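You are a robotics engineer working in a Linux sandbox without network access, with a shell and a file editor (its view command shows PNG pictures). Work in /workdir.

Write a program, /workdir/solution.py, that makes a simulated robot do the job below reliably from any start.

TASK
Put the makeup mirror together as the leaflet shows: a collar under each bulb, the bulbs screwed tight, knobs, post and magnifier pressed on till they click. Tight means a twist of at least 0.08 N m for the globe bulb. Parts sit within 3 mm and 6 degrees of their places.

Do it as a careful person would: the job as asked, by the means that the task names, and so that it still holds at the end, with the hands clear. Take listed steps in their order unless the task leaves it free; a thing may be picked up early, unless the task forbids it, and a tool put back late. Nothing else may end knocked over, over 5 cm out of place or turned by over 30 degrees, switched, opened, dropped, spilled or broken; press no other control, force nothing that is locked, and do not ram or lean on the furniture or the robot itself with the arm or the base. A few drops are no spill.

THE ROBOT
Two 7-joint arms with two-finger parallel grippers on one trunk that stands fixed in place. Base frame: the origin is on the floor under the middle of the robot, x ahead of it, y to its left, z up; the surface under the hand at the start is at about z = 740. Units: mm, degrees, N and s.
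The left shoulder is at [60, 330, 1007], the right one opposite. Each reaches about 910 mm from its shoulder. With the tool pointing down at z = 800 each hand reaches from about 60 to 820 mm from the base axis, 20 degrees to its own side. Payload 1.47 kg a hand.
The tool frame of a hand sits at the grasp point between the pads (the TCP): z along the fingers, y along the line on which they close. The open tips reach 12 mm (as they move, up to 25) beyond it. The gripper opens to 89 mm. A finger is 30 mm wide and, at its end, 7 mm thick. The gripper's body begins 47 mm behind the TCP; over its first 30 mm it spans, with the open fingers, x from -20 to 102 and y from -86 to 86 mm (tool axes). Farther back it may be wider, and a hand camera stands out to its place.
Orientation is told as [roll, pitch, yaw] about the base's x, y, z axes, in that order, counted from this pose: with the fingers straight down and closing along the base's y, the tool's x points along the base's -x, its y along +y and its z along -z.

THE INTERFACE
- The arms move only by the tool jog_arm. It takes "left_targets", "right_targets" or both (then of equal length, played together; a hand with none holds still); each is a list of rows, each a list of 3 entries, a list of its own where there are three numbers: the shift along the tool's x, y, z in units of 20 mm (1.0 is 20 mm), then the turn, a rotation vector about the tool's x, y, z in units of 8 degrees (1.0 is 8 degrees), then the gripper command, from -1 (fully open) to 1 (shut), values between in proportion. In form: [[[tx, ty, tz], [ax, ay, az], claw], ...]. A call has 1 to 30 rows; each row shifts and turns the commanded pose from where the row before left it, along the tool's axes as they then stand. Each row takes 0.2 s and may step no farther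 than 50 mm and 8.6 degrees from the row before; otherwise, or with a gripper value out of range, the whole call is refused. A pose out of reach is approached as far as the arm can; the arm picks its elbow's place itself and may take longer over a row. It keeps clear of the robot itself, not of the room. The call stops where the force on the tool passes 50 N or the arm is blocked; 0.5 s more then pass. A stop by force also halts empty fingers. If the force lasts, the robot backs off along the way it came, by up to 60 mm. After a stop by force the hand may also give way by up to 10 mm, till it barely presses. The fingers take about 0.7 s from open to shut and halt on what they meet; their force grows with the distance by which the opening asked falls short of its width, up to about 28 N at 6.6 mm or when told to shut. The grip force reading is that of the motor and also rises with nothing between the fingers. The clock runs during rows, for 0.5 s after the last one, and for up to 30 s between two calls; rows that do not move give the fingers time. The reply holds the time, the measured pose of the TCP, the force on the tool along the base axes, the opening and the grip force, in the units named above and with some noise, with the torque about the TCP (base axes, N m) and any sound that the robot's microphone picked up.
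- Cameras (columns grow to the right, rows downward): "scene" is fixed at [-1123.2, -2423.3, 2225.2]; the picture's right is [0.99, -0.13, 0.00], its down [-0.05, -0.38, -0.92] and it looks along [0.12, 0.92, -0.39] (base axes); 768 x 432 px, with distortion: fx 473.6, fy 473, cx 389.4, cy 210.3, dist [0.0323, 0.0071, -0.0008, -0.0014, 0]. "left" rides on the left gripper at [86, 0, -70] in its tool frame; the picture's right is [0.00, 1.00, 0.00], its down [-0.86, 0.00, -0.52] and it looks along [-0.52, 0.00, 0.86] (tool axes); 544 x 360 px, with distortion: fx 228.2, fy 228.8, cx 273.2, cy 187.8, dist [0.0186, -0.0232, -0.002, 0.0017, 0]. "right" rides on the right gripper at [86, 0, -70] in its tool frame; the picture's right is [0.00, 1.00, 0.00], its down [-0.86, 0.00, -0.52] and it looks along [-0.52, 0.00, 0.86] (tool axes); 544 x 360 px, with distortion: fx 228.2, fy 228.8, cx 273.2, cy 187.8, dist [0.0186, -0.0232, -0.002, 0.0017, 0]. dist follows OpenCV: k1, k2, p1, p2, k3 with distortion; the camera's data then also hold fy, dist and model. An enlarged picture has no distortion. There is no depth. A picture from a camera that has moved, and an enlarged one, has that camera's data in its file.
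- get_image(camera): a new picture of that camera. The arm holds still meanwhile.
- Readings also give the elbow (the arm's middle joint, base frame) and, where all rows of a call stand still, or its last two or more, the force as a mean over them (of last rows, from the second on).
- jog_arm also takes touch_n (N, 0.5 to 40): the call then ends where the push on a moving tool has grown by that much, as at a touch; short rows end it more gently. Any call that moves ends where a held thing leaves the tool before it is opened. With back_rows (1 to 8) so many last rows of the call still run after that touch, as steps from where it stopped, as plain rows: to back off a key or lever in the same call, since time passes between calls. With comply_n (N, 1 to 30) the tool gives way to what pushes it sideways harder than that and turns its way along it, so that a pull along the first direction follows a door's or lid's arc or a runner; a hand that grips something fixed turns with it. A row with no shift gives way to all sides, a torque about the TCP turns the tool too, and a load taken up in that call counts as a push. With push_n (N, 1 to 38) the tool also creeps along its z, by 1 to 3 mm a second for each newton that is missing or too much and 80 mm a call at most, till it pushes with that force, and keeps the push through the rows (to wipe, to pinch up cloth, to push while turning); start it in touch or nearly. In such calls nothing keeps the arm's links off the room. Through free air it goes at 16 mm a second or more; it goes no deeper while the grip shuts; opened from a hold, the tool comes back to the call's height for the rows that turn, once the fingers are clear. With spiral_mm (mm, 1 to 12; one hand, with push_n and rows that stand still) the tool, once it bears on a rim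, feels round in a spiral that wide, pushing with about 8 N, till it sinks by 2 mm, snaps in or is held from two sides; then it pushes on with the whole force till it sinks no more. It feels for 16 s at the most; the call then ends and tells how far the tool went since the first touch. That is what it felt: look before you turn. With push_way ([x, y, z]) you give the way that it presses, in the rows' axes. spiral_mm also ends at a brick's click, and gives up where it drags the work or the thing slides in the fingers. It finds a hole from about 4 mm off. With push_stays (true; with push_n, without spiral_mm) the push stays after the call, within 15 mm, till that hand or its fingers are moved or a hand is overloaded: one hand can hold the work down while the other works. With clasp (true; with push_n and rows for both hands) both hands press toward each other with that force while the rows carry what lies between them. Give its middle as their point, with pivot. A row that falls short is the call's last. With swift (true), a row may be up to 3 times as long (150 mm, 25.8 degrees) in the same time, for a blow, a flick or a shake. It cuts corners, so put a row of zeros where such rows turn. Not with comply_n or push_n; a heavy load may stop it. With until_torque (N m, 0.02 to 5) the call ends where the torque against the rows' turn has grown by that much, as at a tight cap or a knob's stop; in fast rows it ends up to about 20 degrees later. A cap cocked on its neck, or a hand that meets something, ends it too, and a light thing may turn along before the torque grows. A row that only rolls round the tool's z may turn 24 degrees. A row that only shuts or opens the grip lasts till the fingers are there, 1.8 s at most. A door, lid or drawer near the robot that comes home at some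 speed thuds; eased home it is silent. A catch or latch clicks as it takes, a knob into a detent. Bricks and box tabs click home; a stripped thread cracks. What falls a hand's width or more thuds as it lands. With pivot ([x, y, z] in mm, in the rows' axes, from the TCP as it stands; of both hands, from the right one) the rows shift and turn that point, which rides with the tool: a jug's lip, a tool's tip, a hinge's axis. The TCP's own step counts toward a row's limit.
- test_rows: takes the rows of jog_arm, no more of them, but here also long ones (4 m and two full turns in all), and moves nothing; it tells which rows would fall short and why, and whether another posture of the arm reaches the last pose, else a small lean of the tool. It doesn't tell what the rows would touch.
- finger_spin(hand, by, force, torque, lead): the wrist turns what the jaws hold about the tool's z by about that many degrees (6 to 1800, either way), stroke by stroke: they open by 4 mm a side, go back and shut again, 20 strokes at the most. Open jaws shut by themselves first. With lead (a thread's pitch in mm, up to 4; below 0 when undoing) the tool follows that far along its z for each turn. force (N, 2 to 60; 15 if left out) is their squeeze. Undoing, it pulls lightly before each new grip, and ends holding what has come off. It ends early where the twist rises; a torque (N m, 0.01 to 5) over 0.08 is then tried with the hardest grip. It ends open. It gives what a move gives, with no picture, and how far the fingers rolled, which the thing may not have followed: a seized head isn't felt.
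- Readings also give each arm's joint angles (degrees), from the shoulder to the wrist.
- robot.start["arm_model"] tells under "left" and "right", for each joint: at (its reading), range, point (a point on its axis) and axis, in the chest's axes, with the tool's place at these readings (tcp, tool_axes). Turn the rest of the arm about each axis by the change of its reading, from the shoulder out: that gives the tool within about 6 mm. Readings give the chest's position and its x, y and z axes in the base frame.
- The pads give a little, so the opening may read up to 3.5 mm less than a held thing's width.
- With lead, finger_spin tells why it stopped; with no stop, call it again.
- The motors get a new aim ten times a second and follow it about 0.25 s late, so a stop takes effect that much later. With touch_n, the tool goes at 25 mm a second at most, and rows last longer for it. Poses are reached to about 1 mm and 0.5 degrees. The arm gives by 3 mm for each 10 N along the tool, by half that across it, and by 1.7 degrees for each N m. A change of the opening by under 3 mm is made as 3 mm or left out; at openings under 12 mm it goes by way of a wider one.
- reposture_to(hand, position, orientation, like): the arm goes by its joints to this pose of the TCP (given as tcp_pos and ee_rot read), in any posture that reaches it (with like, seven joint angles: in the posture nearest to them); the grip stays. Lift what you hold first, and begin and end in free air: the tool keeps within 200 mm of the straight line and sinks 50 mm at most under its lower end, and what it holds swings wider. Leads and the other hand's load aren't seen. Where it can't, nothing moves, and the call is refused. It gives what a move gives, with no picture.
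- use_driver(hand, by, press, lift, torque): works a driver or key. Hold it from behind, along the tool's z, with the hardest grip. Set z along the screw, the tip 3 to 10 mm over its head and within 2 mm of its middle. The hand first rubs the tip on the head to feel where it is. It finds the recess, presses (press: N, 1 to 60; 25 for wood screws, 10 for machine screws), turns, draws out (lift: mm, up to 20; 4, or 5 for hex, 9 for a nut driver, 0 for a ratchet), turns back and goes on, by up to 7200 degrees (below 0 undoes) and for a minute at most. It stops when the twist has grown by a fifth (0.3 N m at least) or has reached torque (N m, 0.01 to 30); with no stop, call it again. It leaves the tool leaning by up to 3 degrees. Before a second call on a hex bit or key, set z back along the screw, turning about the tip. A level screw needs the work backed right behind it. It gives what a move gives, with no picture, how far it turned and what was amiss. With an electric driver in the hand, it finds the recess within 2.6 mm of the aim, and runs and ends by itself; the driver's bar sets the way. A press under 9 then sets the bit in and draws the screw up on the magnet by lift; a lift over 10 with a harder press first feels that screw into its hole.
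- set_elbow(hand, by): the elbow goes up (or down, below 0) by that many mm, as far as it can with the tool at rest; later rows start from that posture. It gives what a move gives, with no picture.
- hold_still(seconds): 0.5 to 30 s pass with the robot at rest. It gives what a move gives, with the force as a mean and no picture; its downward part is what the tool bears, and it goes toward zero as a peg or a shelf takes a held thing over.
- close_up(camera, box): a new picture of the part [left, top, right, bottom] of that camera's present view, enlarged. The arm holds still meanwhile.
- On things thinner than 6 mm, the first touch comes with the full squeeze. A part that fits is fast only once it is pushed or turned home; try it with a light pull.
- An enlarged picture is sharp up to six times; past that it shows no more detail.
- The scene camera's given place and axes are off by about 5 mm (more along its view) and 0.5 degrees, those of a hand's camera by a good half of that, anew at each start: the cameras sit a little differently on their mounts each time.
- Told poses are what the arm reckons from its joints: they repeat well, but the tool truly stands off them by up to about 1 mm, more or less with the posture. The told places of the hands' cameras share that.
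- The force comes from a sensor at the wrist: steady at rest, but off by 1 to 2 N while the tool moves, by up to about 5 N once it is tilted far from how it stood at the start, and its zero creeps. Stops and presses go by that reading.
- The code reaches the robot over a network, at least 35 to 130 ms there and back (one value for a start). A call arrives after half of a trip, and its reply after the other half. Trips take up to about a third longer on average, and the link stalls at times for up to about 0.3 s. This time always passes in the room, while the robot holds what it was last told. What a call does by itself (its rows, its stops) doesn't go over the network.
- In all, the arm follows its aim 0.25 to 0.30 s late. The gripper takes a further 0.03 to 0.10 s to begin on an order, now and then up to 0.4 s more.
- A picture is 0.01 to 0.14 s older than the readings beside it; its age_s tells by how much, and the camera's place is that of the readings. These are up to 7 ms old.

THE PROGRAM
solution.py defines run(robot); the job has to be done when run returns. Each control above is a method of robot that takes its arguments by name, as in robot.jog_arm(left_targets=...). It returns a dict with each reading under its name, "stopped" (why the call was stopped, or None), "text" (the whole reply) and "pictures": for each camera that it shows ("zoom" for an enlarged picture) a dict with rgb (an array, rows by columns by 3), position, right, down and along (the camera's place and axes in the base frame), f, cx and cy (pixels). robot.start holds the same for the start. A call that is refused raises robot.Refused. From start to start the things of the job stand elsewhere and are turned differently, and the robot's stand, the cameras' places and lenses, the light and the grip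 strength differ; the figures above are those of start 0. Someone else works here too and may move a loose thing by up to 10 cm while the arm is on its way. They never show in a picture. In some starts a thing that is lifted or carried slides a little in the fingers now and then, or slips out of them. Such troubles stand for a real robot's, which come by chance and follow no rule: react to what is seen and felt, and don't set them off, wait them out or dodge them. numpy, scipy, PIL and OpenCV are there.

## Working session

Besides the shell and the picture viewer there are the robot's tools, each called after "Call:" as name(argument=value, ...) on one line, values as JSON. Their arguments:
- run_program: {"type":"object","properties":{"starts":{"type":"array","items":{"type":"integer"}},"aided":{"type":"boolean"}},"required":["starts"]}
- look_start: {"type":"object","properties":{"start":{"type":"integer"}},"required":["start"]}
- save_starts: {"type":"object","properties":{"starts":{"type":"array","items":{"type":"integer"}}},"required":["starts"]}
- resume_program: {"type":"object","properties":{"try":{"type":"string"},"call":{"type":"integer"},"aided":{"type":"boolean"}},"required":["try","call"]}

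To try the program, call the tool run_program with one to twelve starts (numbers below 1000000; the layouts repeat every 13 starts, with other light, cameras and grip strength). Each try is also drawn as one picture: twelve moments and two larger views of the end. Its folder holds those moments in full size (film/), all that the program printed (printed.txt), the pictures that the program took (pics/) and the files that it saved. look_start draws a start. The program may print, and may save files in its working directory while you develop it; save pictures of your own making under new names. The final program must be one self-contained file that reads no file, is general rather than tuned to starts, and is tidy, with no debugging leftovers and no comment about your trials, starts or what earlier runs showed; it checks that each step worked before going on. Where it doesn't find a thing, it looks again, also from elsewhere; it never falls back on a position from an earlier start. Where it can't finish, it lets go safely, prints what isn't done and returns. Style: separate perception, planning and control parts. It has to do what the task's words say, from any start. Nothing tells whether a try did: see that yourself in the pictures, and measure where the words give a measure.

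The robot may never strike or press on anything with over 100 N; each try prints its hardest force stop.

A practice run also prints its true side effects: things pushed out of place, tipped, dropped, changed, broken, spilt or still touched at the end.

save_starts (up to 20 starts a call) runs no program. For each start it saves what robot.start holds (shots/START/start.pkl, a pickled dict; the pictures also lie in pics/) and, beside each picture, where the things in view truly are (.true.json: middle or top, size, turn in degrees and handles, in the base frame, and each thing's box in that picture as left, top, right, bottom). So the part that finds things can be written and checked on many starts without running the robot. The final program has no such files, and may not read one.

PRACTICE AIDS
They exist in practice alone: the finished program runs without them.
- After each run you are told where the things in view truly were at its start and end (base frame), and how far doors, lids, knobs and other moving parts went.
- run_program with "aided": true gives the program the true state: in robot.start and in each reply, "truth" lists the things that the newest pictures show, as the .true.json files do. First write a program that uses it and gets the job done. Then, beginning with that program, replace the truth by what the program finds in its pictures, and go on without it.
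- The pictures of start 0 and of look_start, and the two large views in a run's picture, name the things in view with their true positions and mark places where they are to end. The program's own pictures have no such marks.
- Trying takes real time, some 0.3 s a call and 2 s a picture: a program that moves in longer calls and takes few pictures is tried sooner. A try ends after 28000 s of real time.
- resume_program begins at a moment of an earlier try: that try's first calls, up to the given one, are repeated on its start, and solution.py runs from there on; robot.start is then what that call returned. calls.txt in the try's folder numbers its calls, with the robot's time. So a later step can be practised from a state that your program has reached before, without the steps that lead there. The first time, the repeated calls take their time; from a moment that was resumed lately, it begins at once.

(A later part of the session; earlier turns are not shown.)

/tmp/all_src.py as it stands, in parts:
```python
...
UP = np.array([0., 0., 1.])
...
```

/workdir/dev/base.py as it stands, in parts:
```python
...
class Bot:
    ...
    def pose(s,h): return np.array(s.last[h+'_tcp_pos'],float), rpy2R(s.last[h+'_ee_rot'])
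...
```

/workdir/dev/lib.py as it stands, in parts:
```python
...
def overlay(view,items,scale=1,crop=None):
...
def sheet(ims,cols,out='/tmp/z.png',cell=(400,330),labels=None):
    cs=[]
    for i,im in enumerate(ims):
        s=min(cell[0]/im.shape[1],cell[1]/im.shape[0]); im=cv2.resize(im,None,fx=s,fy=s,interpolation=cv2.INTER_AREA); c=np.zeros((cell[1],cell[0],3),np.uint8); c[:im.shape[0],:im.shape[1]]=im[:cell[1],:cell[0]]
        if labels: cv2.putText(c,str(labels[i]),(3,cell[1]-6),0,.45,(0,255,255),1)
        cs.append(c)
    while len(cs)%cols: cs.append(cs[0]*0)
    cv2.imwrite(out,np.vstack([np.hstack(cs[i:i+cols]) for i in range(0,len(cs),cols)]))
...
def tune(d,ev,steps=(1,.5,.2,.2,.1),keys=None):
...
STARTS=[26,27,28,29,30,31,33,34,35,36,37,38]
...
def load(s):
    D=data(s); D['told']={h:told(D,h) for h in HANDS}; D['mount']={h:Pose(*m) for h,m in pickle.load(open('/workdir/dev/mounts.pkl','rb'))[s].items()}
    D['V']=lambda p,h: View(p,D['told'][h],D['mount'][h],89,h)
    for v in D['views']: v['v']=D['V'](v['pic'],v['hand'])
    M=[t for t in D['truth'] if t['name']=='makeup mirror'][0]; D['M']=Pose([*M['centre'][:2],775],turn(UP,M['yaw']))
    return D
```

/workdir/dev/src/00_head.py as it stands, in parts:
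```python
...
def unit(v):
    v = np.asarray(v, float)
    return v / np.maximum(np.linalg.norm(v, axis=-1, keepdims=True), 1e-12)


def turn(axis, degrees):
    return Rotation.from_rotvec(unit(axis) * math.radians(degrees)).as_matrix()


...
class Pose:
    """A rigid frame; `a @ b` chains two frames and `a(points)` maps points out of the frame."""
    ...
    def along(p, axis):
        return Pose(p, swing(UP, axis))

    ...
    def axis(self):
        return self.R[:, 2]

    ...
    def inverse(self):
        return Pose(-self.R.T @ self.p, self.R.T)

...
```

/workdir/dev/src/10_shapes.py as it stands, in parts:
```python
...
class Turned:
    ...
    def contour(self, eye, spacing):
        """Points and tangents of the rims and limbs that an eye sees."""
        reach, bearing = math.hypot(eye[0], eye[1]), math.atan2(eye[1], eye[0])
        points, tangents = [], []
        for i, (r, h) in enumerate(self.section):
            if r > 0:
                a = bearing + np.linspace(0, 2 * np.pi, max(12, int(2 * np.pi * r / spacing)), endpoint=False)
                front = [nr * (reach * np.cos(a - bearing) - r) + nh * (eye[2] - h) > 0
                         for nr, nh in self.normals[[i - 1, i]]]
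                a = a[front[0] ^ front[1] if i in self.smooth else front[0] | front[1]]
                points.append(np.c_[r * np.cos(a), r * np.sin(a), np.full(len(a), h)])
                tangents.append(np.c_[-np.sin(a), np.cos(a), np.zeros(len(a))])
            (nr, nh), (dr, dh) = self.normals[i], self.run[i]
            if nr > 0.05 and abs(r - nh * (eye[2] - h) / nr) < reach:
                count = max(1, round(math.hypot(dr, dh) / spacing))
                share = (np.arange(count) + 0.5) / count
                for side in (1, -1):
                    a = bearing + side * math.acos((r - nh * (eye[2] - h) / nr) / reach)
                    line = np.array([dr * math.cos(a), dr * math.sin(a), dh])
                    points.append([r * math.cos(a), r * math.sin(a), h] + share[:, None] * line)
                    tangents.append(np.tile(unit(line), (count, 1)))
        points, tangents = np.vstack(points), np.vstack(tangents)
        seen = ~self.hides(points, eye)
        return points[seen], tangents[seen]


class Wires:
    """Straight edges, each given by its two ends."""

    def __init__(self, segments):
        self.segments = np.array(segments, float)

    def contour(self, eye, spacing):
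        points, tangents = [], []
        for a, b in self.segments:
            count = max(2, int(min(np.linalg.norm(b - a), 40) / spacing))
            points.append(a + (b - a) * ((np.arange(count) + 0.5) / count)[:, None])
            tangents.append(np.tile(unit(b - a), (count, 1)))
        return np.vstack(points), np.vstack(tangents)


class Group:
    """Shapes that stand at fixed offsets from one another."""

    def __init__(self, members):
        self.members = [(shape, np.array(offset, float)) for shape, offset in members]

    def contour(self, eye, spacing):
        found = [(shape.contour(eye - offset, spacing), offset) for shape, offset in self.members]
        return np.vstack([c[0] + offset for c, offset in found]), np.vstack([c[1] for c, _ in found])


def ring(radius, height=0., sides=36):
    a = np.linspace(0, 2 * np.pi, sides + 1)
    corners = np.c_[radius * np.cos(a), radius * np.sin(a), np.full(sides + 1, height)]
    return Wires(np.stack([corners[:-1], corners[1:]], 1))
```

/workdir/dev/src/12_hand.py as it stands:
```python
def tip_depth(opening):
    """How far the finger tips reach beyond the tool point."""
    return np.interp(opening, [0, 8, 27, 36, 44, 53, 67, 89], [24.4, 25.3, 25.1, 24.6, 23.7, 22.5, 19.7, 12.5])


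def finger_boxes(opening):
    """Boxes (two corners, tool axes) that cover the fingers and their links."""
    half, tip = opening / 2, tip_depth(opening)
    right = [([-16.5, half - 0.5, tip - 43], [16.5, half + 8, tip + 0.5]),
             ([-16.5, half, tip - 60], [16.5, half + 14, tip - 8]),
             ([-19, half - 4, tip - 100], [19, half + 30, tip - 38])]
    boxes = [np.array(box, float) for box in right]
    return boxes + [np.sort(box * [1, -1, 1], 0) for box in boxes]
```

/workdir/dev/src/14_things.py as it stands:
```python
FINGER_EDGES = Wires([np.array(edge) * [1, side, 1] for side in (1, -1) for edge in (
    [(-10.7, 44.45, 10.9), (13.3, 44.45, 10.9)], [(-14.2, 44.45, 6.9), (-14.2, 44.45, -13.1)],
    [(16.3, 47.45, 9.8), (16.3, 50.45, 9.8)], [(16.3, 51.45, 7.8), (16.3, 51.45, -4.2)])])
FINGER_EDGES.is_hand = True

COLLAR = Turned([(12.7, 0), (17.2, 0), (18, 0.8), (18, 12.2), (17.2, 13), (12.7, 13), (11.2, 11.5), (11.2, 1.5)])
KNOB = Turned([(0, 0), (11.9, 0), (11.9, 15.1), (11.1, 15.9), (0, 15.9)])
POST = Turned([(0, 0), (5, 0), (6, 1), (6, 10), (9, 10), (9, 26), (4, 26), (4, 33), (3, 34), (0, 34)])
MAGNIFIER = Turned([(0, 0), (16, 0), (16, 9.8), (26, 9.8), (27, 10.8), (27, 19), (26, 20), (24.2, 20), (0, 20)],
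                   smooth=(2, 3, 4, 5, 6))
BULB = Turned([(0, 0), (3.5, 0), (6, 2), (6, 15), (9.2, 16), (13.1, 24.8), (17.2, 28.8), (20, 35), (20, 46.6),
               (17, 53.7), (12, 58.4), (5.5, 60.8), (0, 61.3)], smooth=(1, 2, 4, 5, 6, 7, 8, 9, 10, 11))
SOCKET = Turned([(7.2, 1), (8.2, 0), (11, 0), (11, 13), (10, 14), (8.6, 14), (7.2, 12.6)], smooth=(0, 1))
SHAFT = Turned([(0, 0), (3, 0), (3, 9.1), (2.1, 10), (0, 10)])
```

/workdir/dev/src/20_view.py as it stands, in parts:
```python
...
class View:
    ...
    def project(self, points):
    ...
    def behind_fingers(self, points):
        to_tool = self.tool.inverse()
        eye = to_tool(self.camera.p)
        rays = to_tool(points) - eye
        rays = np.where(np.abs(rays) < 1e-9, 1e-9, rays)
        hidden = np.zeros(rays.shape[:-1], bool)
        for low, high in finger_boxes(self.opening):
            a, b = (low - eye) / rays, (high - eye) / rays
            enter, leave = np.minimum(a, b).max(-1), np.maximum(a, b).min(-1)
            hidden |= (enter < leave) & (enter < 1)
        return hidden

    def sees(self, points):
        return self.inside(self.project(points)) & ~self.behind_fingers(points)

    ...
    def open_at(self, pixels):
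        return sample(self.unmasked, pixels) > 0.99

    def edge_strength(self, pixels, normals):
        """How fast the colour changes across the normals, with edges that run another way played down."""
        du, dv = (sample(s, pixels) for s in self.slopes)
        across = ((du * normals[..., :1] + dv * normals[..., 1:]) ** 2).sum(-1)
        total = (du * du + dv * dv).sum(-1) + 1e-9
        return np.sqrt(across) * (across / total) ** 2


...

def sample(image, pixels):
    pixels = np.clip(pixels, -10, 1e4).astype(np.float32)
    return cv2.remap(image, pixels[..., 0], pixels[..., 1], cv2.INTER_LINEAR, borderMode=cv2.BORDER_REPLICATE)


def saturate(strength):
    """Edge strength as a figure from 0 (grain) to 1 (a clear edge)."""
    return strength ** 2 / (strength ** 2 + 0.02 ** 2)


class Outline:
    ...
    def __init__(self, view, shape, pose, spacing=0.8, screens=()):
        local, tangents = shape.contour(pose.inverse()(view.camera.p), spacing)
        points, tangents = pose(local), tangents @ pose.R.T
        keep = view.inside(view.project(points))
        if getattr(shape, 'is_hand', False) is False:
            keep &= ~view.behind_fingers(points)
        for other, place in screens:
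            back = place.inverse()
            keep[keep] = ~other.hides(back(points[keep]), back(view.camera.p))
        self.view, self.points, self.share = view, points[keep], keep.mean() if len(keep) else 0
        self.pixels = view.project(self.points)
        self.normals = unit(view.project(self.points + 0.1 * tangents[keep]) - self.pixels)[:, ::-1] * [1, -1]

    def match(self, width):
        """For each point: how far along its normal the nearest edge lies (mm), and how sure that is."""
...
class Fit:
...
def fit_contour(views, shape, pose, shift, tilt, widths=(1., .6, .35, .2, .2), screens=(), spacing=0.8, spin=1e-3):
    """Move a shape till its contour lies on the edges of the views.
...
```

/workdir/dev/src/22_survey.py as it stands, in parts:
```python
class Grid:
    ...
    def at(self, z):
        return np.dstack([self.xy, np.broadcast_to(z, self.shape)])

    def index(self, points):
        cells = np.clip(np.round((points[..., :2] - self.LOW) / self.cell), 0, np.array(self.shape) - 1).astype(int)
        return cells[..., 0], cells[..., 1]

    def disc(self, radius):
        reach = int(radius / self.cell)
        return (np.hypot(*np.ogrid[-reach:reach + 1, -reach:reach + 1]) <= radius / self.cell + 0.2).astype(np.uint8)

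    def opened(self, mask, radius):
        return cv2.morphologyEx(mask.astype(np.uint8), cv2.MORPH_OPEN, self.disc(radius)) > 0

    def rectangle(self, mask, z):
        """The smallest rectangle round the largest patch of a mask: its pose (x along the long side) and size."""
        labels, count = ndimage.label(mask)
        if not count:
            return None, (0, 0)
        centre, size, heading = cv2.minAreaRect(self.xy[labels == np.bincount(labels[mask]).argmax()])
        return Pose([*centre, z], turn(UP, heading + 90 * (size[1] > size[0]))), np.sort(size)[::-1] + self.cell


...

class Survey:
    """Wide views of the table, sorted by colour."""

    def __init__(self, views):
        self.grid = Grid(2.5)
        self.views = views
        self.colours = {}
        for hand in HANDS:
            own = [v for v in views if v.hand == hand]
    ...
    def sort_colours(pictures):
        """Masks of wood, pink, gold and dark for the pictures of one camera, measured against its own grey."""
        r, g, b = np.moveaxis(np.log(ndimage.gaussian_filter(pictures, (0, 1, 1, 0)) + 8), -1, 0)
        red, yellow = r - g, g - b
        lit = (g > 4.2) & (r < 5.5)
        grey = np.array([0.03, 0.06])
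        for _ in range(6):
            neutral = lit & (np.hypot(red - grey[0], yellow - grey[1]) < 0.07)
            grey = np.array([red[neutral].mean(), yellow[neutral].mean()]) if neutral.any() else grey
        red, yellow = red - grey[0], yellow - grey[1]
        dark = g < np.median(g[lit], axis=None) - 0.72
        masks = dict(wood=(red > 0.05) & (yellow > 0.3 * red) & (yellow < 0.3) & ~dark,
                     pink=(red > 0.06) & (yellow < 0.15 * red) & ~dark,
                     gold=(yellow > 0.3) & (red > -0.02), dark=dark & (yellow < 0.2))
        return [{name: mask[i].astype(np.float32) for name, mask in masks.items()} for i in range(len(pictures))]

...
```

View /tmp/z.png

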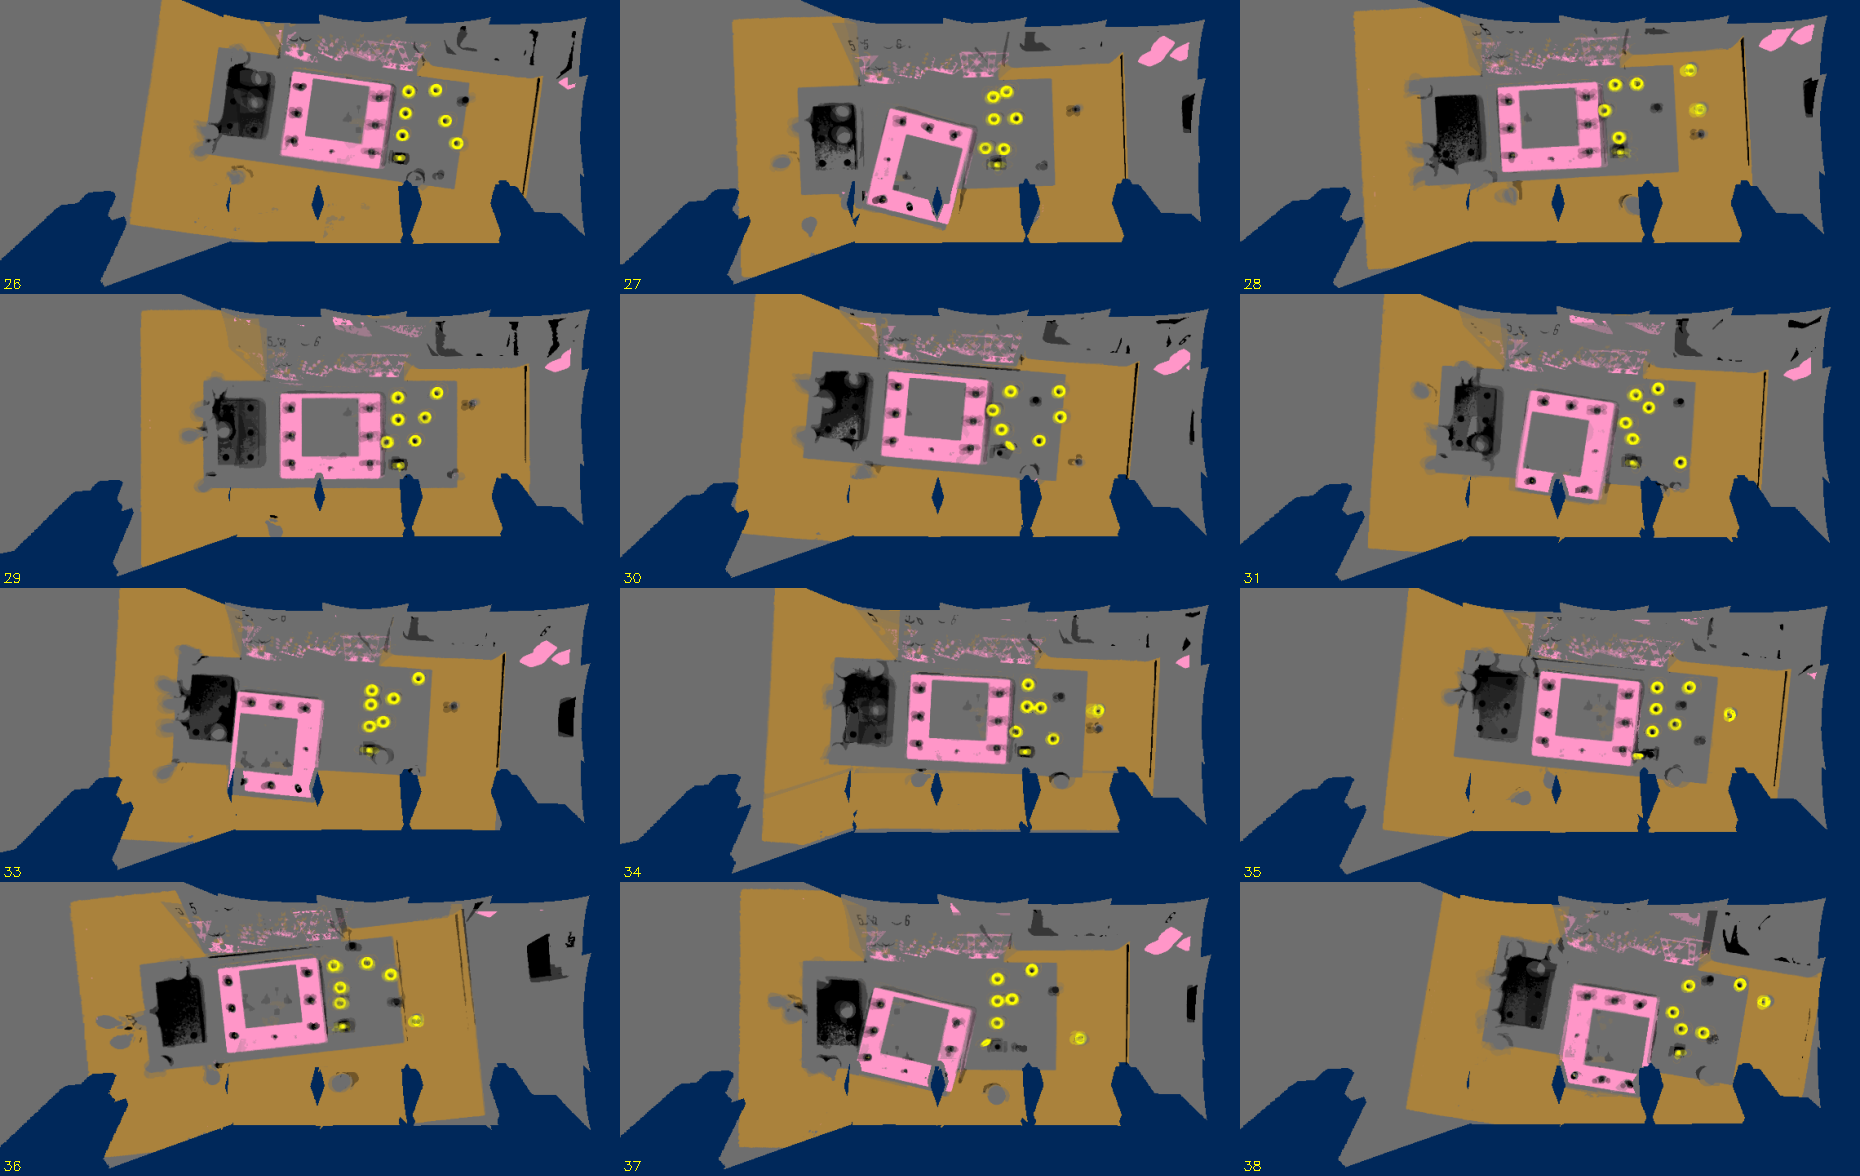

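```bash
cd /workdir; python3 - <<'E'
s=open('dev/src/10_shapes.py').read()
s=s.replace('''class Wires:''','''class Wires:''')
s=s.replace('''        seen = ~self.hides(points, eye)
        return points[seen], tangents[seen]
''','''        seen = ~self.hides(points, eye)
        return points[seen], tangents[seen]

    def skin(self, spacing):
        """Points spread over the surface."""
        points = []
        for corner, run in zip(self.section, self.run):
            for r, h in corner + np.arange(0, 1, spacing / np.linalg.norm(run))[:, None] * run:
                a = np.linspace(0, 2 * np.pi, int(2 * np.pi * r / spacing) + 1, endpoint=False)
                points.append(np.c_[r * np.cos(a), r * np.sin(a), np.full(len(a), h)])
        return np.vstack(points)
''')
s=s.replace('''class Group:''','''class Box(Wires):
    """A block between two corners; its contour is the rim of its top."""

    def __init__(self, a, b):
        self.low, self.high = np.minimum(a, b).astype(float), np.maximum(a, b).astype(float)
        (x0, y0, _), (x1, y1, z) = self.low, self.high
        rim = np.array([(x0, y0, z), (x1, y0, z), (x1, y1, z), (x0, y1, z)])
        super().__init__(np.stack([rim, np.roll(rim, -1, 0)], 1))

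    @staticmethod
    def slab(length, width, depth):
        """A block that hangs below the origin."""
        return Box([-length / 2, -width / 2, -depth], [length / 2, width / 2, 0])

    def covers(self, points, margin=0.):
        return ((points[..., :2] >= self.low[:2] - margin) & (points[..., :2] <= self.high[:2] + margin)).all(-1)

    def hides(self, points, eye):
        rays = points - eye
        rays = np.where(np.abs(rays) < 1e-9, 1e-9, rays)
        a, b = (self.low - eye) / rays, (self.high - eye) / rays
        enter, leave = np.minimum(a, b).max(-1), np.maximum(a, b).min(-1)
        return (enter < leave) & (enter < 0.99)

    def skin(self, spacing):
        ticks = [np.linspace(a, b, math.ceil((b - a) / spacing) + 1) for a, b in zip(self.low, self.high)]
        points = np.stack(np.meshgrid(*ticks), -1).reshape(-1, 3)
        return points[((points == self.low) | (points == self.high)).any(1)]


class Group:''')
s=s.replace("count = max(2, int(min(np.linalg.norm(b - a), 40) / spacing))","count = max(2, int(min(np.linalg.norm(b - a), 60) / spacing))")
open('dev/src/10_shapes.py','w').write(s)
s=open('dev/src/12_hand.py').read()
s=s.replace('''    boxes = [np.array(box, float) for box in right]
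    return boxes + [np.sort(box * [1, -1, 1], 0) for box in boxes]
''','''    return [Box(*np.array(corners) * [1, side, 1]) for corners in right for side in (1, -1)]
''').replace("Boxes (two corners, tool axes) that","Boxes (tool axes) that")
open('dev/src/12_hand.py','w').write(s)
s=open('dev/src/20_view.py').read()
a=s.index("        eye = to_tool(self.camera.p)\n"); b=s.index("    def sees(")
s=s[:a]+"        points, eye = to_tool(points), to_tool(self.camera.p)\n        return np.any([box.hides(points, eye) for box in finger_boxes(self.opening)], 0)\n\n"+s[b:]
s=s.replace("if getattr(shape, 'is_hand', False) is False:","if shape is not FINGER_EDGES:")
open('dev/src/20_view.py','w').write(s)
s=open('dev/src/14_things.py').read()
s=s.replace("FINGER_EDGES.is_hand = True\n","")
s=s.rstrip()+'''

TABLE_Z, MAT_Z, FACE_Z = 740., 749., 775.
MAT, TRAY, HOLDER = Box.slab(785, 335, 9), Box.slab(200, 150, 19), Box.slab(36, 36, 14)
FRAME, GLASS = Box.slab(304, 260, 26), Box([-88, -62, -1], [88, 118, 0])
SOCKETS = [(x, y, 0) for x in (-120, 120) for y in (-82, 0, 82)]
SHAFTS = [(-62, -102, 0), (62, -102, 0)]
POST_HOLE = (0, -96, 0)
FITTINGS = [(SOCKET, at) for at in SOCKETS] + [(SHAFT, at) for at in SHAFTS]
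MIRROR = Group(FITTINGS + [(ring(7), POST_HOLE)])


'''
open('dev/src/14_things.py','w').write(s)

s=open('dev/src/22_survey.py').read()
a=s.index("    def rectangle("); b=s.index("class Survey:")
s=s[:a]+'''    def match(self, signal, pattern, size, headings, z):
        """The pose at which a pattern (a function of points in its own frame) agrees best with the signal."""
        reach = int(size / 2 / self.cell)
        offsets = np.dstack([*np.mgrid[-reach:reach + 1, -reach:reach + 1] * self.cell, np.zeros((2 * reach + 1,) * 2)])
        best = Fit(None, -np.inf)
        for heading in headings:
            kernel = pattern(offsets @ turn(UP, heading)).astype(np.float32)
            scores = cv2.filter2D(signal.astype(np.float32), -1, kernel / np.abs(kernel).sum(),
                                  borderType=cv2.BORDER_CONSTANT)
            if scores.max() > best.score:
                best = Fit(Pose([*self.xy.reshape(-1, 2)[scores.argmax()], z], turn(UP, heading)), scores.max())
        return best


def patch_pattern(box, rim, hole=None):
    """+1 on a box (but for its hole) and -1 on a rim round it."""
    def pattern(points):
        inside = box.covers(points) & ~(hole.covers(points) if hole else False)
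        return np.where(inside, 1, -1) * box.covers(points, rim)
    return pattern


'''+s[b:]
s=s.replace("np.median(g[lit], axis=None) - 0.72","np.median(g[neutral]) - 0.5")
s+='''
    def find(self, colour, box, z, headings, rim, hole=None, where=True, sign=1):
        """The pose of a flat thing of one colour (with sign -1: of any other colour)."""
        share, count = self.share(colour, z)
        signal = sign * (2 * share * where - 1) * (count > 0)
        size = np.linalg.norm((box.high - box.low)[:2] + 2 * rim)
        return self.grid.match(signal, patch_pattern(box, rim, hole), size, headings, z)
'''
open('dev/src/22_survey.py','w').write(s)
E
cat > /tmp/t1.py <<'E'
exec(open('/workdir/dev/lib.py').read())
import time
ims=[]
for s in STARTS:
    D=load(s); t=time.time(); vs=[v['v'] for v in D['views']]; S=Survey(vs)
    mat=S.find('wood',MAT,MAT_Z,range(-120,-59,1),25,sign=-1)
    mir=S.find('pink',FRAME,FACE_Z,range(0,360,3),15,GLASS)
    W=(3,2,1.5,1,.6,.6)
    m2=fit_contour(vs,Group([(FRAME,(0,0,0))]+MIRROR.members),mir.pose,(6,6,1),1,W,spacing=1.5,spin=3)
    off=~FRAME.covers(m2.pose.inverse()(S.grid.at(FACE_Z)),2)
    on=MAT.covers(mat.pose.inverse()(S.grid.at(0)),60)
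    tray=S.find('dark',TRAY,768,range(0,180,3),12,where=off&on)
    t2=fit_contour(vs,TRAY,tray.pose,(6,6,.1),.01,W,spacing=.7,spin=3)
    hol=S.find('dark',HOLDER,763,range(0,90,10),6,where=off&on&~TRAY.covers(t2.pose.inverse()(S.grid.at(0)),8))
    h2=fit_contour(vs,HOLDER,hol.pose,(6,6,.1),.01,W,spacing=1.5,spin=10)
    a2=fit_contour(vs,MAT,mat.pose,(6,6,.1),.01,W,spacing=.5,spin=3)
    yaw=lambda p: round(math.degrees(math.atan2(p.R[1,0],p.R[0,0])),1)
    e=D['M'].inverse()@m2.pose
    print(s,'mat',a2.pose.p[:2],yaw(a2.pose),'%.2f %.2f'%(mat.score,a2.score),'mir',e.p,yaw(e),'%.2f %.2f'%(mir.score,m2.score),'tray',(a2.pose.inverse()@t2.pose).p[:2],yaw(a2.pose.inverse()@t2.pose),'%.2f %.2f'%(tray.score,t2.score),'hold',(a2.pose.inverse()@h2.pose).p[:2],'%.2f %.2f'%(hol.score,h2.score),round(time.time()-t,1))
    if s in (27,33,35):
        for i in (0,5): ims.append(overlay(vs[i],[(MAT,a2.pose),(FRAME,m2.pose),(MIRROR,m2.pose),(TRAY,t2.pose),(HOLDER,h2.pose)],1.5))
sheet(ims,2,cell=(816,540))
E
python3 /tmp/t1.py
```

```text
26 mat [689.95 -78.48] -98.1 0.87 0.44 mir [ 0.04  0.15 -0.19] -0.3 0.85 0.44 tray [-273.92   -3.09] -91.0 0.59 0.19 hold [-295.2   115.31] 0.44 0.15 9.5
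27 mat [633.21  12.66] -88.0 0.82 0.40 mir [ 0.38 -0.55 -1.01] -0.4 0.82 0.42 tray [-276.12    1.9 ] 90.1 0.63 0.37 hold [213.12 -96.58] 0.33 0.67 9.3
28 mat [667.33   4.79] -86.9 0.86 0.44 mir [-0.05  1.49  1.12] 0.1 0.85 0.38 tray [-274.7    2.3] 88.5 0.77 0.28 hold [338.3   38.38] 0.41 0.12 9.3
29 mat [622.02 -59.16] -90.0 0.85 0.37 mir [1.03 0.7  0.29] 0.1 0.85 0.37 tray [-278.46    1.3 ] 91.0 0.67 0.30 hold [-378.32   23.05] 0.51 0.19 9.0
30 mat [677.44 -12.08] -95.2 0.86 0.41 mir [-0.05  0.95 -0.18] -0.3 0.85 0.45 tray [-270.81   -5.61] -96.4 0.61 0.14 hold [213.76 -97.27] 0.66 0.58 8.8
31 mat [643.58 -45.06] -93.8 0.82 0.42 mir [ 0.23 -0.34 -1.21] -0.0 0.82 0.40 tray [-277.8     0.85] -90.6 0.68 0.28 hold [-285.25  124.79] 0.40 0.11 9.3
33 mat [661.65  25.72] -93.4 0.81 0.40 mir [ 0.6   0.21 -0.88] 0.1 0.82 0.42 tray [-277.04    1.11] -91.1 0.74 0.33 hold [-366.9  -30.4] 0.35 0.22 9.5
34 mat [655.3  -84.81] -93.1 0.85 0.41 mir [-1.6   0.56 -0.57] -0.1 0.86 0.42 tray [-279.75   -0.13] 91.0 0.64 0.27 hold [-309.53  123.67] 0.41 0.14 10.4
35 mat [ 656.98 -107.97] -96.2 0.86 0.46 mir [-1.07  0.2   0.13] -0.2 0.87 0.44 tray [-278.1     5.07] 95.9 0.70 0.17 hold [213.13 -96.87] 0.67 0.74 9.3
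36 mat [679.05 112.96] -83.7 0.86 0.47 mir [ 0.07  0.27 -1.02] 0.5 0.87 0.47 tray [-278.72    0.76] 89.7 0.83 0.31 hold [-337.72 -125.37] 0.49 0.12 8.9
37 mat [639.35   3.7 ] -89.8 0.82 0.31 mir [-0.56  1.7  -0.83] -0.3 0.78 0.41 tray [-269.06    7.47] 91.8 0.68 0.20 hold [211.88 -96.05] 0.66 0.60 9.3
38 mat [ 659.25 -200.54] -100.1 0.83 0.29 mir [-0.56 -0.37 -1.58] -0.3 0.77 0.38 tray [-279.68   -2.5 ] -97.4 0.65 0.18 hold [265.42 139.48] 0.46 0.28 9.1/tmp/all_src.py:472: DeprecationWarning: Bitwise inversion '~' on bool is deprecated and will be removed in Python 3.16. This returns the bitwise inversion of the underlying int object and is usually not what you expect from negating a bool. Use the 'not' operator for boolean negation or ~int(x) if you really want the bitwise inversion of the underlying int.
  inside = box.covers(points) & ~(hole.covers(points) if hole else False)
```

View /tmp/z.png

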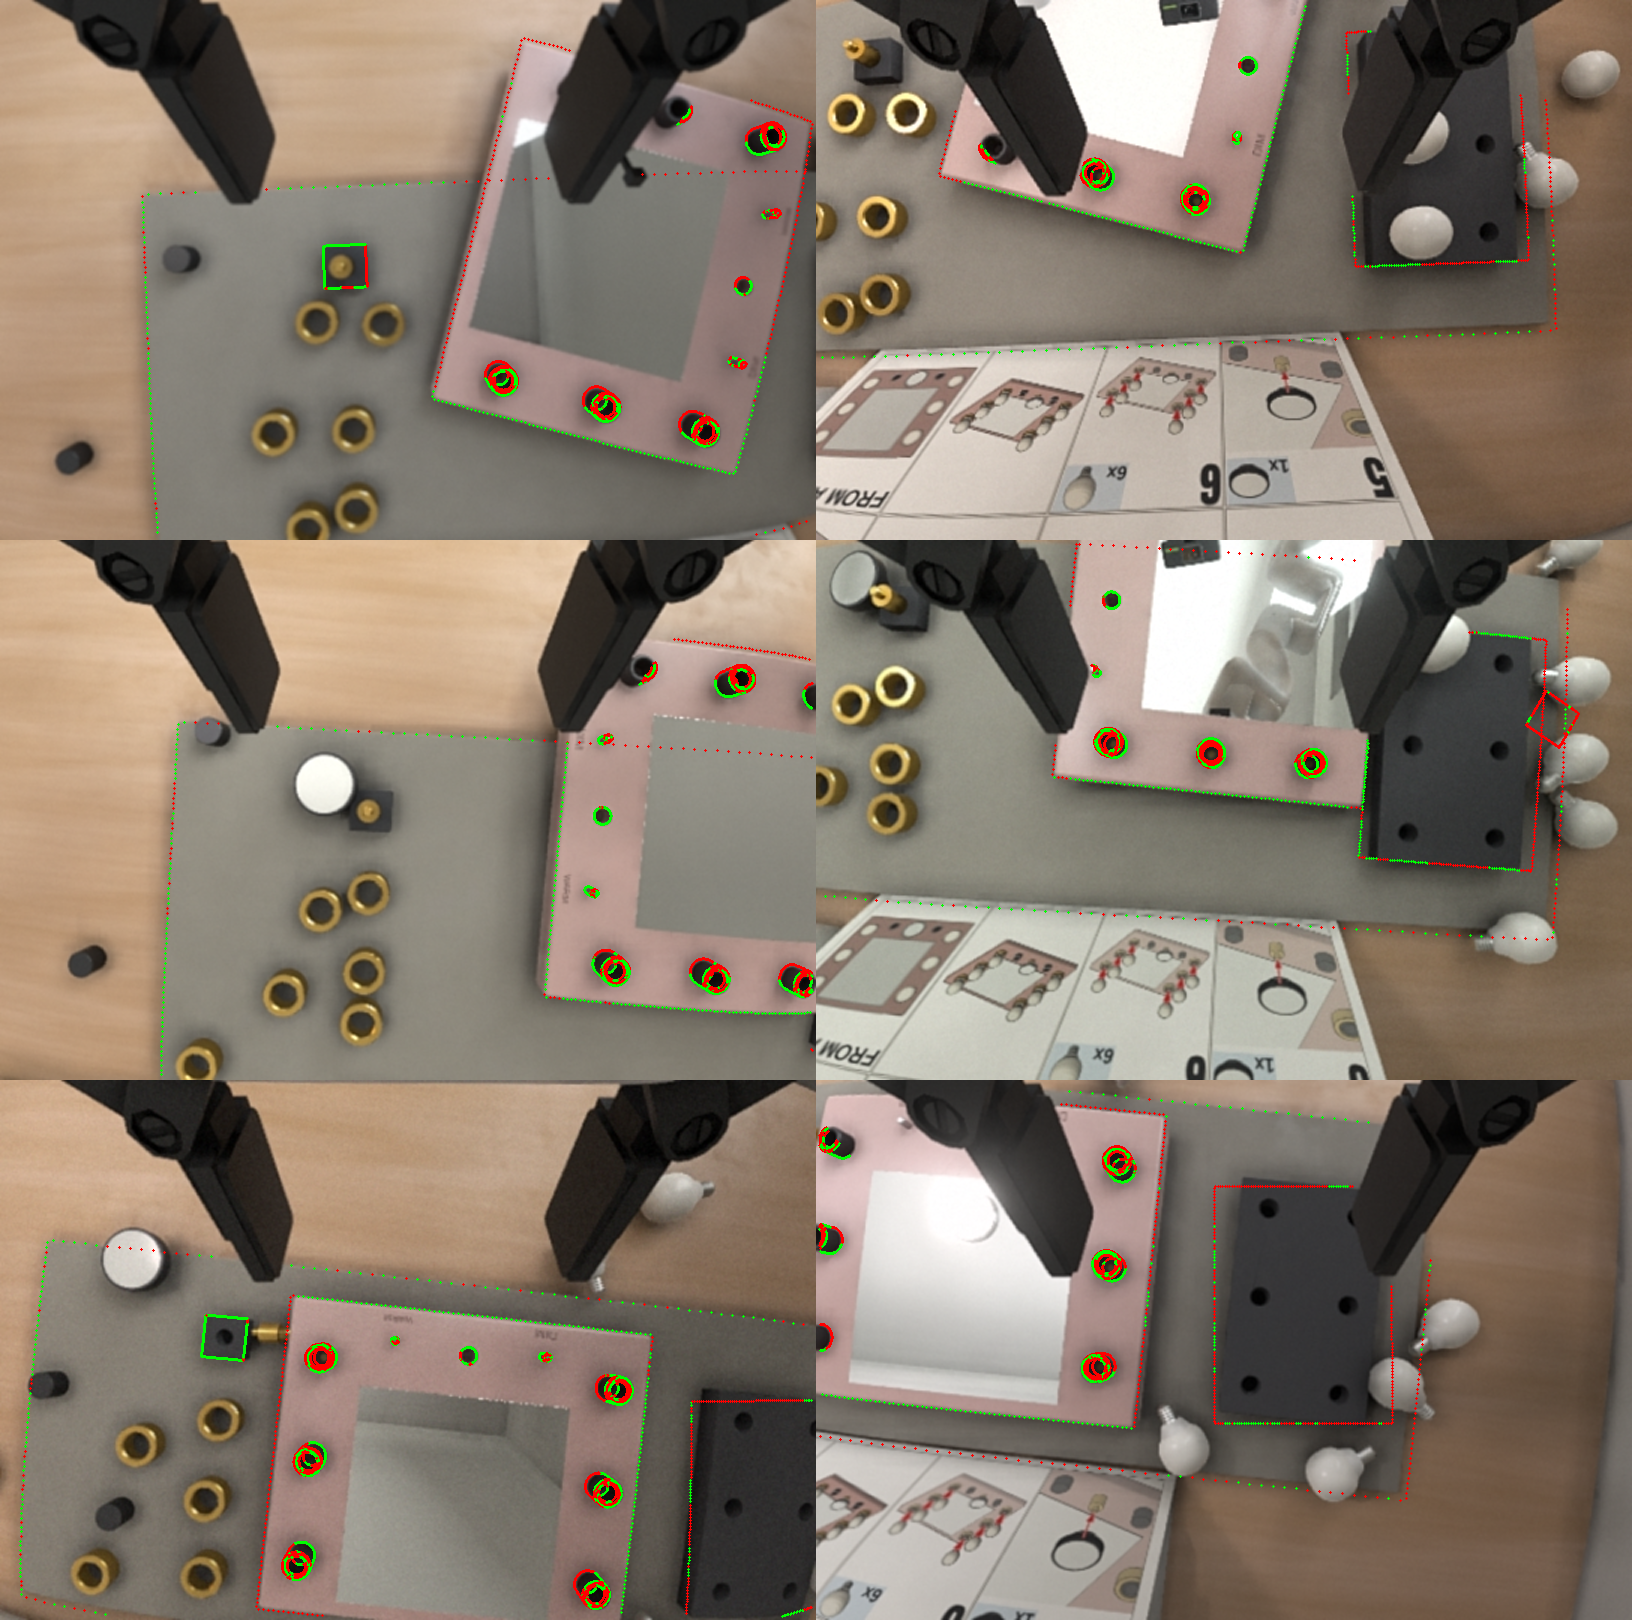

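```bash
cd /workdir; python3 - <<'E'
s=open('dev/src/22_survey.py').read()
s=s.replace("~(hole.covers(points) if hole else False)","np.logical_not(hole and hole.covers(points))")
s=s.replace("dark = g < np.median(g[neutral]) - 0.5","dark = np.clip(2 * (np.median(g[neutral]) - g) - 0.6, 0, 1)")
s=s.replace("(yellow < 0.3) & ~dark","(yellow < 0.3) & (dark < 1)").replace("(yellow < 0.15 * red) & ~dark","(yellow < 0.15 * red) & (dark < 0.5)").replace("dark=dark & (yellow < 0.2)","dark=dark * (yellow < 0.1)")
open('dev/src/22_survey.py','w').write(s)
E
cat > /tmp/t2.py <<'E'
exec(open('/workdir/dev/lib.py').read())
W=(3,2,1.5,1,.6,.6)
P=[]
for s in (26,27,28,31,33,35,36):
    D=load(s); vs=[v['v'] for v in D['views']]; S=Survey(vs)
    mat=S.find('wood',MAT,MAT_Z,range(-104,-79,1),25,sign=-1)
    a2=fit_contour(vs,MAT,mat.pose,(6,6,.1),.01,W,spacing=.5,spin=3).pose
    P.append((vs,a2,a2@Pose([-277,1,19],turn(UP,90)),a2@Pose([213,-97,14])))
def mk(k):
    def ev(d,fs):
        sh=Box.slab(d['l'],d['w'],9); r=[fit_contour(p[0],sh,Pose([*p[k].p[:2],d['z']],p[k].R),(6,6,.05),.01,(2,1,.6),spacing=1,spin=3) for p in P]
        return np.mean([f.score for f in r]),r
    return ev
for k,d in ((1,dict(l=780,w=335,z=749)),(2,dict(l=200,w=132,z=768)),(3,dict(l=36,w=36,z=763))):
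    d,s,fs=tune(d,mk(k),steps=(2,1)); print(d,s,[round(f.score,2) for f in fs], [(p[1].inverse()@f.pose).p[:2] for p,f in zip(P,fs)] if k>1 else '')
E
python3 /tmp/t2.py
```

```text
{'l': 784, 'w': 336, 'z': 748} 0.4301838996505643 [np.float64(0.5), np.float64(0.3), np.float64(0.46), np.float64(0.39), np.float64(0.43), np.float64(0.47), np.float64(0.46)] 
{'l': 201, 'w': 132, 'z': 766} 0.44999167747479135 [np.float64(0.41), np.float64(0.35), np.float64(0.48), np.float64(0.38), np.float64(0.51), np.float64(0.39), np.float64(0.62)] [array([-275.08,    2.44]), array([-277.38,    0.55]), array([-275.32,    2.72]), array([-275.86,    1.47]), array([-275.48,    2.  ]), array([-276.02,    0.14]), array([-278.09,    1.98])]
{'l': 36, 'w': 36, 'z': 763} 0.5952720719434721 [np.float64(0.73), np.float64(0.67), np.float64(0.48), np.float64(0.57), np.float64(0.53), np.float64(0.74), np.float64(0.45)] [array([213.45, -97.6 ]), array([210.56, -96.02]), array([213.48, -97.44]), array([214.28, -96.78]), array([213.09, -96.39]), array([213.13, -96.88]), array([213.92, -97.06])]
```

```bash
cd /workdir; python3 - <<'E'
s=open('dev/src/20_view.py').read()
a=s.index("def sample("); b=s.index("def saturate(")
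s=s[:a]+'''def sample(image, pixels):
    """The values of an image at an array of pixels."""
    flat = np.clip(pixels, -10, 1e4).astype(np.float32).reshape(-1, 2)
    rows = np.resize(flat, (len(flat) // 256 + 1, 256, 2))
    values = cv2.remap(image, rows, None, cv2.INTER_LINEAR, borderMode=cv2.BORDER_REPLICATE)
    return values.reshape(-1, *image.shape[2:])[:len(flat)].reshape(pixels.shape[:-1] + image.shape[2:])


'''+s[b:]
open('dev/src/20_view.py','w').write(s)

s=open('dev/src/14_things.py').read()
s=s.replace("Box.slab(785, 335, 9), Box.slab(200, 150, 19)","Box.slab(784, 336, 9), Box.slab(200, 132, 18)")
s=s.replace("TABLE_Z, MAT_Z, FACE_Z = 740., 749., 775.","TABLE_Z, MAT_Z, HOLDER_Z, TRAY_Z, FACE_Z = 740., 749., 763., 767., 775.")
s=s.rstrip()+'''


@dataclass(eq=False)
class Kind:
    """One sort of part. Its shape stands on the origin, the way it sits in the finished mirror."""
    name: str
    shape: Turned
    waist: float    # the height at which it is gripped
    width: float    # its width there
    rests: list     # the ways it comes to rest: (tilt, height of the waist above the floor)
    seats: list     # its places, in the mirror's frame


COLLARS = Kind('collar', COLLAR, 6.5, 36, [(0, 6.5), (90, 18), (30, 15)], SOCKETS)
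KNOBS = Kind('knob', KNOB, 8, 24, [(0, 8), (90, 12)], SHAFTS)
POSTS = Kind('post', POST, 18, 18, [(0, 22), (90, 9)], [np.add(POST_HOLE, (0, 0, -10))])
MAGNIFIERS = Kind('magnifier', MAGNIFIER, 15, 54, [(0, 15), (25, 19)], [np.add(POST_HOLE, (0, 0, 16))])
BULBS = Kind('bulb', BULB, 41, 40, [(90, 20), (70, 20), (0, 27), (0, 41)], np.add(SOCKETS, (0, 0, 0.5)))
LEAFLET_ORDER = [COLLARS, KNOBS, POSTS, MAGNIFIERS, BULBS]


@dataclass(eq=False)
class Thing:
    kind: Kind
    pose: Pose

    @property
    def waist(self):
        return self.pose([0, 0, self.kind.waist])


def resting(kind, waist, axis):
    """The pose of a part from the place of its waist and the direction of its axis."""
    return Pose.along(waist - kind.waist * unit(axis), axis)


def leaning(tilt, heading):
    """The direction that leans from the vertical by `tilt` toward `heading`."""
    return turn(UP, heading) @ turn([0, 1, 0], tilt) @ UP


'''
open('dev/src/14_things.py','w').write(s)

s=open('dev/src/22_survey.py').read()
s=s.rstrip()+'''

    def roundness(self, z, radius, where, ball):
        """For the cells at height z: how well the views show the outline of a ball, or a level disc, there."""
        centres = self.grid.at(z)[where]
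        total, count = np.zeros((2, len(centres)))
        a = np.linspace(0, 2 * np.pi, 16, endpoint=False)[:, None]
        for view in self.views:
            seen = view.open_at(view.project(centres))
            middle = centres[seen, None]
            facing = unit(middle - view.camera.p) if ball else UP
            side = unit(np.cross(facing, [1., 0., 0.]))
            pixels = view.project(middle + radius * (np.cos(a) * side + np.sin(a) * np.cross(facing, side)))
            total[seen] += saturate(view.edge_strength(pixels, unit(pixels - view.project(middle)))).mean(1)
            count[seen] += 1
        result = np.zeros(self.grid.shape)
        result[where] = total / (count + 0.3)
        return result

    def blobs(self, colour, z, radius, where):
        """For the cells at height z: how much more of a colour lies within the radius than just beyond it."""
        share = self.share(colour, z)[0].astype(np.float32)
        inner, outer = (cv2.filter2D(share, -1, d / d.sum()) for d in map(self.grid.disc, (radius, radius + 8)))
        return (inner - 0.7 * outer) * where

    def peaks(self, scores, least, most):
        """The places of the best local maxima, best first."""
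        top = (scores == ndimage.maximum_filter(scores, footprint=self.grid.disc(18))) & (scores > least)
        return self.grid.xy[top][np.argsort(-scores[top])[:most]]

    def candidates(self, kind, floor, where):
        """Where parts of this kind may lie, the likeliest place first."""
        if kind is BULBS:
            scores = np.max([self.roundness(floor + h, 20, where, True) for h in (20, 27, 41)], 0)
        elif kind is MAGNIFIERS:
            scores = np.max([self.roundness(floor + h, 26, where, False) for h in (20, 25)], 0)
        else:
            scores = np.max([self.blobs('dark' if kind is KNOBS else 'gold', floor + h, kind.width / 2, where)
                             for _, h in kind.rests], 0)
        return self.peaks(scores, 0.05, len(kind.seats) + 10), scores


'''
open('dev/src/22_survey.py','w').write(s)
E
cat > dev/src/24_scene.py <<'E'
class Scene:
    """What is known of the table: the fixed things, the mirror and the parts."""
    COARSE = (3, 2, 1.5, 1, .6, .6)

    def __init__(self, survey):
        self.things = []
        grid = survey.grid
        self.mat = self.refined(survey, MAT, survey.find('wood', MAT, MAT_Z, range(-130, -49, 2), 25, sign=-1))
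        local = self.mat.inverse()(grid.at(0))
        wood, seen = survey.share('wood', TABLE_Z)
        on_table = local[grid.opened(wood > 0.3, 15)]
        self.table = Box([*np.percentile(on_table[:, :2], 0.1, axis=0), -20], [on_table[:, 0].max(), 400, -9])
        behind = local[..., 1] > MAT.high[1] + 2
        self.tall = grid.opened(behind & (wood < 0.3), 45)
        self.open = self.table.covers(local, 5) & ~self.tall
        self.mirror = self.tray = self.holder = None
        self.grid = grid

    @staticmethod
    def refined(survey, shape, fit):
        return fit_contour(survey.views, shape, fit.pose, (6, 6, .1), .01, Scene.COARSE, spacing=1, spin=4).pose

    def find_furniture(self, survey):
        """Locate the mirror, the bulbs' tray and the post's holder; False if the mirror isn't to be seen."""
        fit = survey.find('pink', FRAME, FACE_Z, range(0, 360, 3), 15, GLASS)
        if fit.score < 0.5:
            return False
        self.mirror = self.refined(survey, Group(MIRROR.members + [(FRAME, (0, 0, 0))]), fit)
        cells = self.grid.at(0)
        free = self.open & ~FRAME.covers(self.mirror.inverse()(cells), 2)
        self.tray = self.refined(survey, TRAY, survey.find('dark', TRAY, TRAY_Z, range(0, 180, 3), 12, where=free))
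        free &= ~TRAY.covers(self.tray.inverse()(cells), 15)
        fits = [fit_contour(survey.views, HOLDER, Pose([*xy, HOLDER_Z], turn(UP, heading)), (6, 6, .1), .01,
                            self.COARSE, spacing=2, spin=15)
                for xy in survey.peaks(survey.blobs('dark', HOLDER_Z, 19, free), 0.05, 6) for heading in (0, 30, 60)]
        self.holder = max(fits, key=lambda f: f.score).pose if fits else None
        return True

    def furniture(self):
        return [(box, pose) for box, pose in ((MAT, self.mat), (TRAY, self.tray), (FRAME, self.mirror)) if pose]

    def floor(self, points):
        """The height of what a part would rest on at these points."""
        z = np.full(points.shape[:-1], TABLE_Z)
        for box, pose in self.furniture():
            z[box.covers(pose.inverse()(points))] = pose.p[2]
        return z


E
cat > /tmp/t3.py <<'E'
exec(open('/workdir/dev/lib.py').read())
import time
for s in STARTS:
    D=load(s); t=time.time(); vs=[v['v'] for v in D['views']]; S=Survey(vs); C=Scene(S); C.find_furniture(S)
    print(s,'table',C.table.low[:2],C.table.high[0],'wall y@500',C.mat([C.table.low[0],-150,0])[1].round(),'hold',(C.mat.inverse()@C.holder).p[:2],round(time.time()-t,1),end=' | ')
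    fl=C.floor(S.grid.at(0))
    for k in LEAFLET_ORDER:
        xy,sc=S.candidates(k,fl,C.open)
        T=[t for t in D['truth'] if t['name'].split()[-1]==k.name or (k is MAGNIFIERS and 'magnif' in t['name'] and 'post' not in t['name'])]
        r=[]
        for t_ in T:
            d=np.linalg.norm(xy-t_['centre'][:2],axis=1); r.append(int(d.argmin()) if d.min()<(22 if k is BULBS else 12) else 'MISS%s'%t_['centre'])
        print(k.name,sorted(r,key=str),end=' ')
    print(round(time.time()-t,1))
E
python3 /tmp/t3.py
```

```text
26 table [-583.11 -417.36] 618.9812243515249 wall y@500 519.0 hold [199.99 -97.64] 8.5 | collar [0, 1, 2, 3, 4, 5] knob [6, 7] post [0] magnifier [] bulb [0, 1, 2, 3, 4, 6] 16.3
27 table [-585.19 -411.05] 619.8870837605148 wall y@500 592.0 hold [613.68 208.04] 8.2 | collar [0, 1, 2, 3, 4, 5] knob [10, 4] post [0] magnifier [] bulb [0, 1, 2, 3, 4, 'MISS[445.0, 248.0, 760.0]'] 15.4
28 table [-585.1  -403.92] 620.3298052433684 wall y@500 578.0 hold [203.44 -85.77] 8.2 | collar [0, 1, 2, 3, 4, 5] knob [5, 7] post [0] magnifier [] bulb [0, 1, 2, 3, 4, 5] 16.5
29 table [-582.16 -399.13] 617.8277876500861 wall y@500 522.0 hold [201.93 -91.15] 8.6 | collar [0, 1, 2, 3, 4, 5] knob [5, 7] post [0] magnifier [] bulb [0, 1, 2, 3, 4, 'MISS[338.0, 112.0, 757.0]'] 15.8
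30 table [-587.12 -421.55] 618.5014946122486 wall y@500 586.0 hold [213.44 -83.98] 9.0 | collar [0, 1, 2, 3, 4, 5] knob [1, 7] post [0] magnifier [1] bulb [0, 1, 2, 3, 4, 8] 16.7
31 table [-583.03 -416.57] 619.1129510548515 wall y@500 546.0 hold [210.   -90.66] 8.7 | collar [0, 1, 2, 3, 4, 5] knob [2, 'MISS[457.0, -390.0, 757.0]'] post [0] magnifier [] bulb [0, 1, 2, 3, 4, 5] 17.2
33 table [-583.85 -416.94] 619.0857463964311 wall y@500 617.0 hold [-361.69   48.49] 9.5 | collar [0, 1, 2, 3, 4, 5] knob [3, 'MISS[482.0, -322.0, 757.0]'] post [0] magnifier [] bulb [0, 1, 2, 3, 4, 5] 17.7
34 table [-585.74 -419.87] 619.2755118393643 wall y@500 510.0 hold [208.57 -90.46] 9.3 | collar [0, 1, 2, 3, 4, 5] knob [3, 7] post [0] magnifier [] bulb [0, 1, 2, 3, 4, 7] 17.6
35 table [-583.79 -417.7 ] 619.8004786815396 wall y@500 488.0 hold [207.44 -97.26] 9.1 | collar [0, 1, 2, 3, 4, 5] knob [6, 7] post [0] magnifier [] bulb [0, 1, 2, 3, 4, 6] 17.1
36 table [-591.69 -418.1 ] 613.7655333026978 wall y@500 684.0 hold [-365.07   22.3 ] 8.9 | collar [0, 1, 2, 3, 4, 5] knob [5, 6] post [0] magnifier [] bulb [0, 1, 2, 3, 5, 6] 17.6
37 table [-591.07 -406.86] 613.8096659548298 wall y@500 589.0 hold [206.34 -84.63] 9.1 | collar [0, 1, 2, 3, 4, 5] knob [5, 6] post [0] magnifier [0] bulb [0, 1, 2, 3, 5, 7] 17.2
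38 table [-582.87 -414.75] 619.0897526152764 wall y@500 399.0 hold [265.54 139.45] 9.0 | collar [0, 1, 2, 3, 4, 5] knob [1, 5] post [0] magnifier [0] bulb [0, 1, 2, 3, 4, 5] 16.5
```

```bash
cd /workdir; cat > /tmp/t4.py <<'E'
exec(open('/workdir/dev/lib.py').read())
ims=[]
for s in (27,33,36):
    D=load(s); vs=[v['v'] for v in D['views']]; S=Survey(vs)
    d,_=S.share('dark',761); ims.append(cv2.cvtColor((255*d[200:460,150:620][::-1,::-1]).astype(np.uint8),cv2.COLOR_GRAY2BGR))
    ims.append(cv2.cvtColor((255*S.colours[vs[0]]['dark'][::-1,::-1]).astype(np.uint8),cv2.COLOR_GRAY2BGR))
sheet(ims,2,cell=(700,380))
E
python3 /tmp/t4.py
```

```text
(no output)
```

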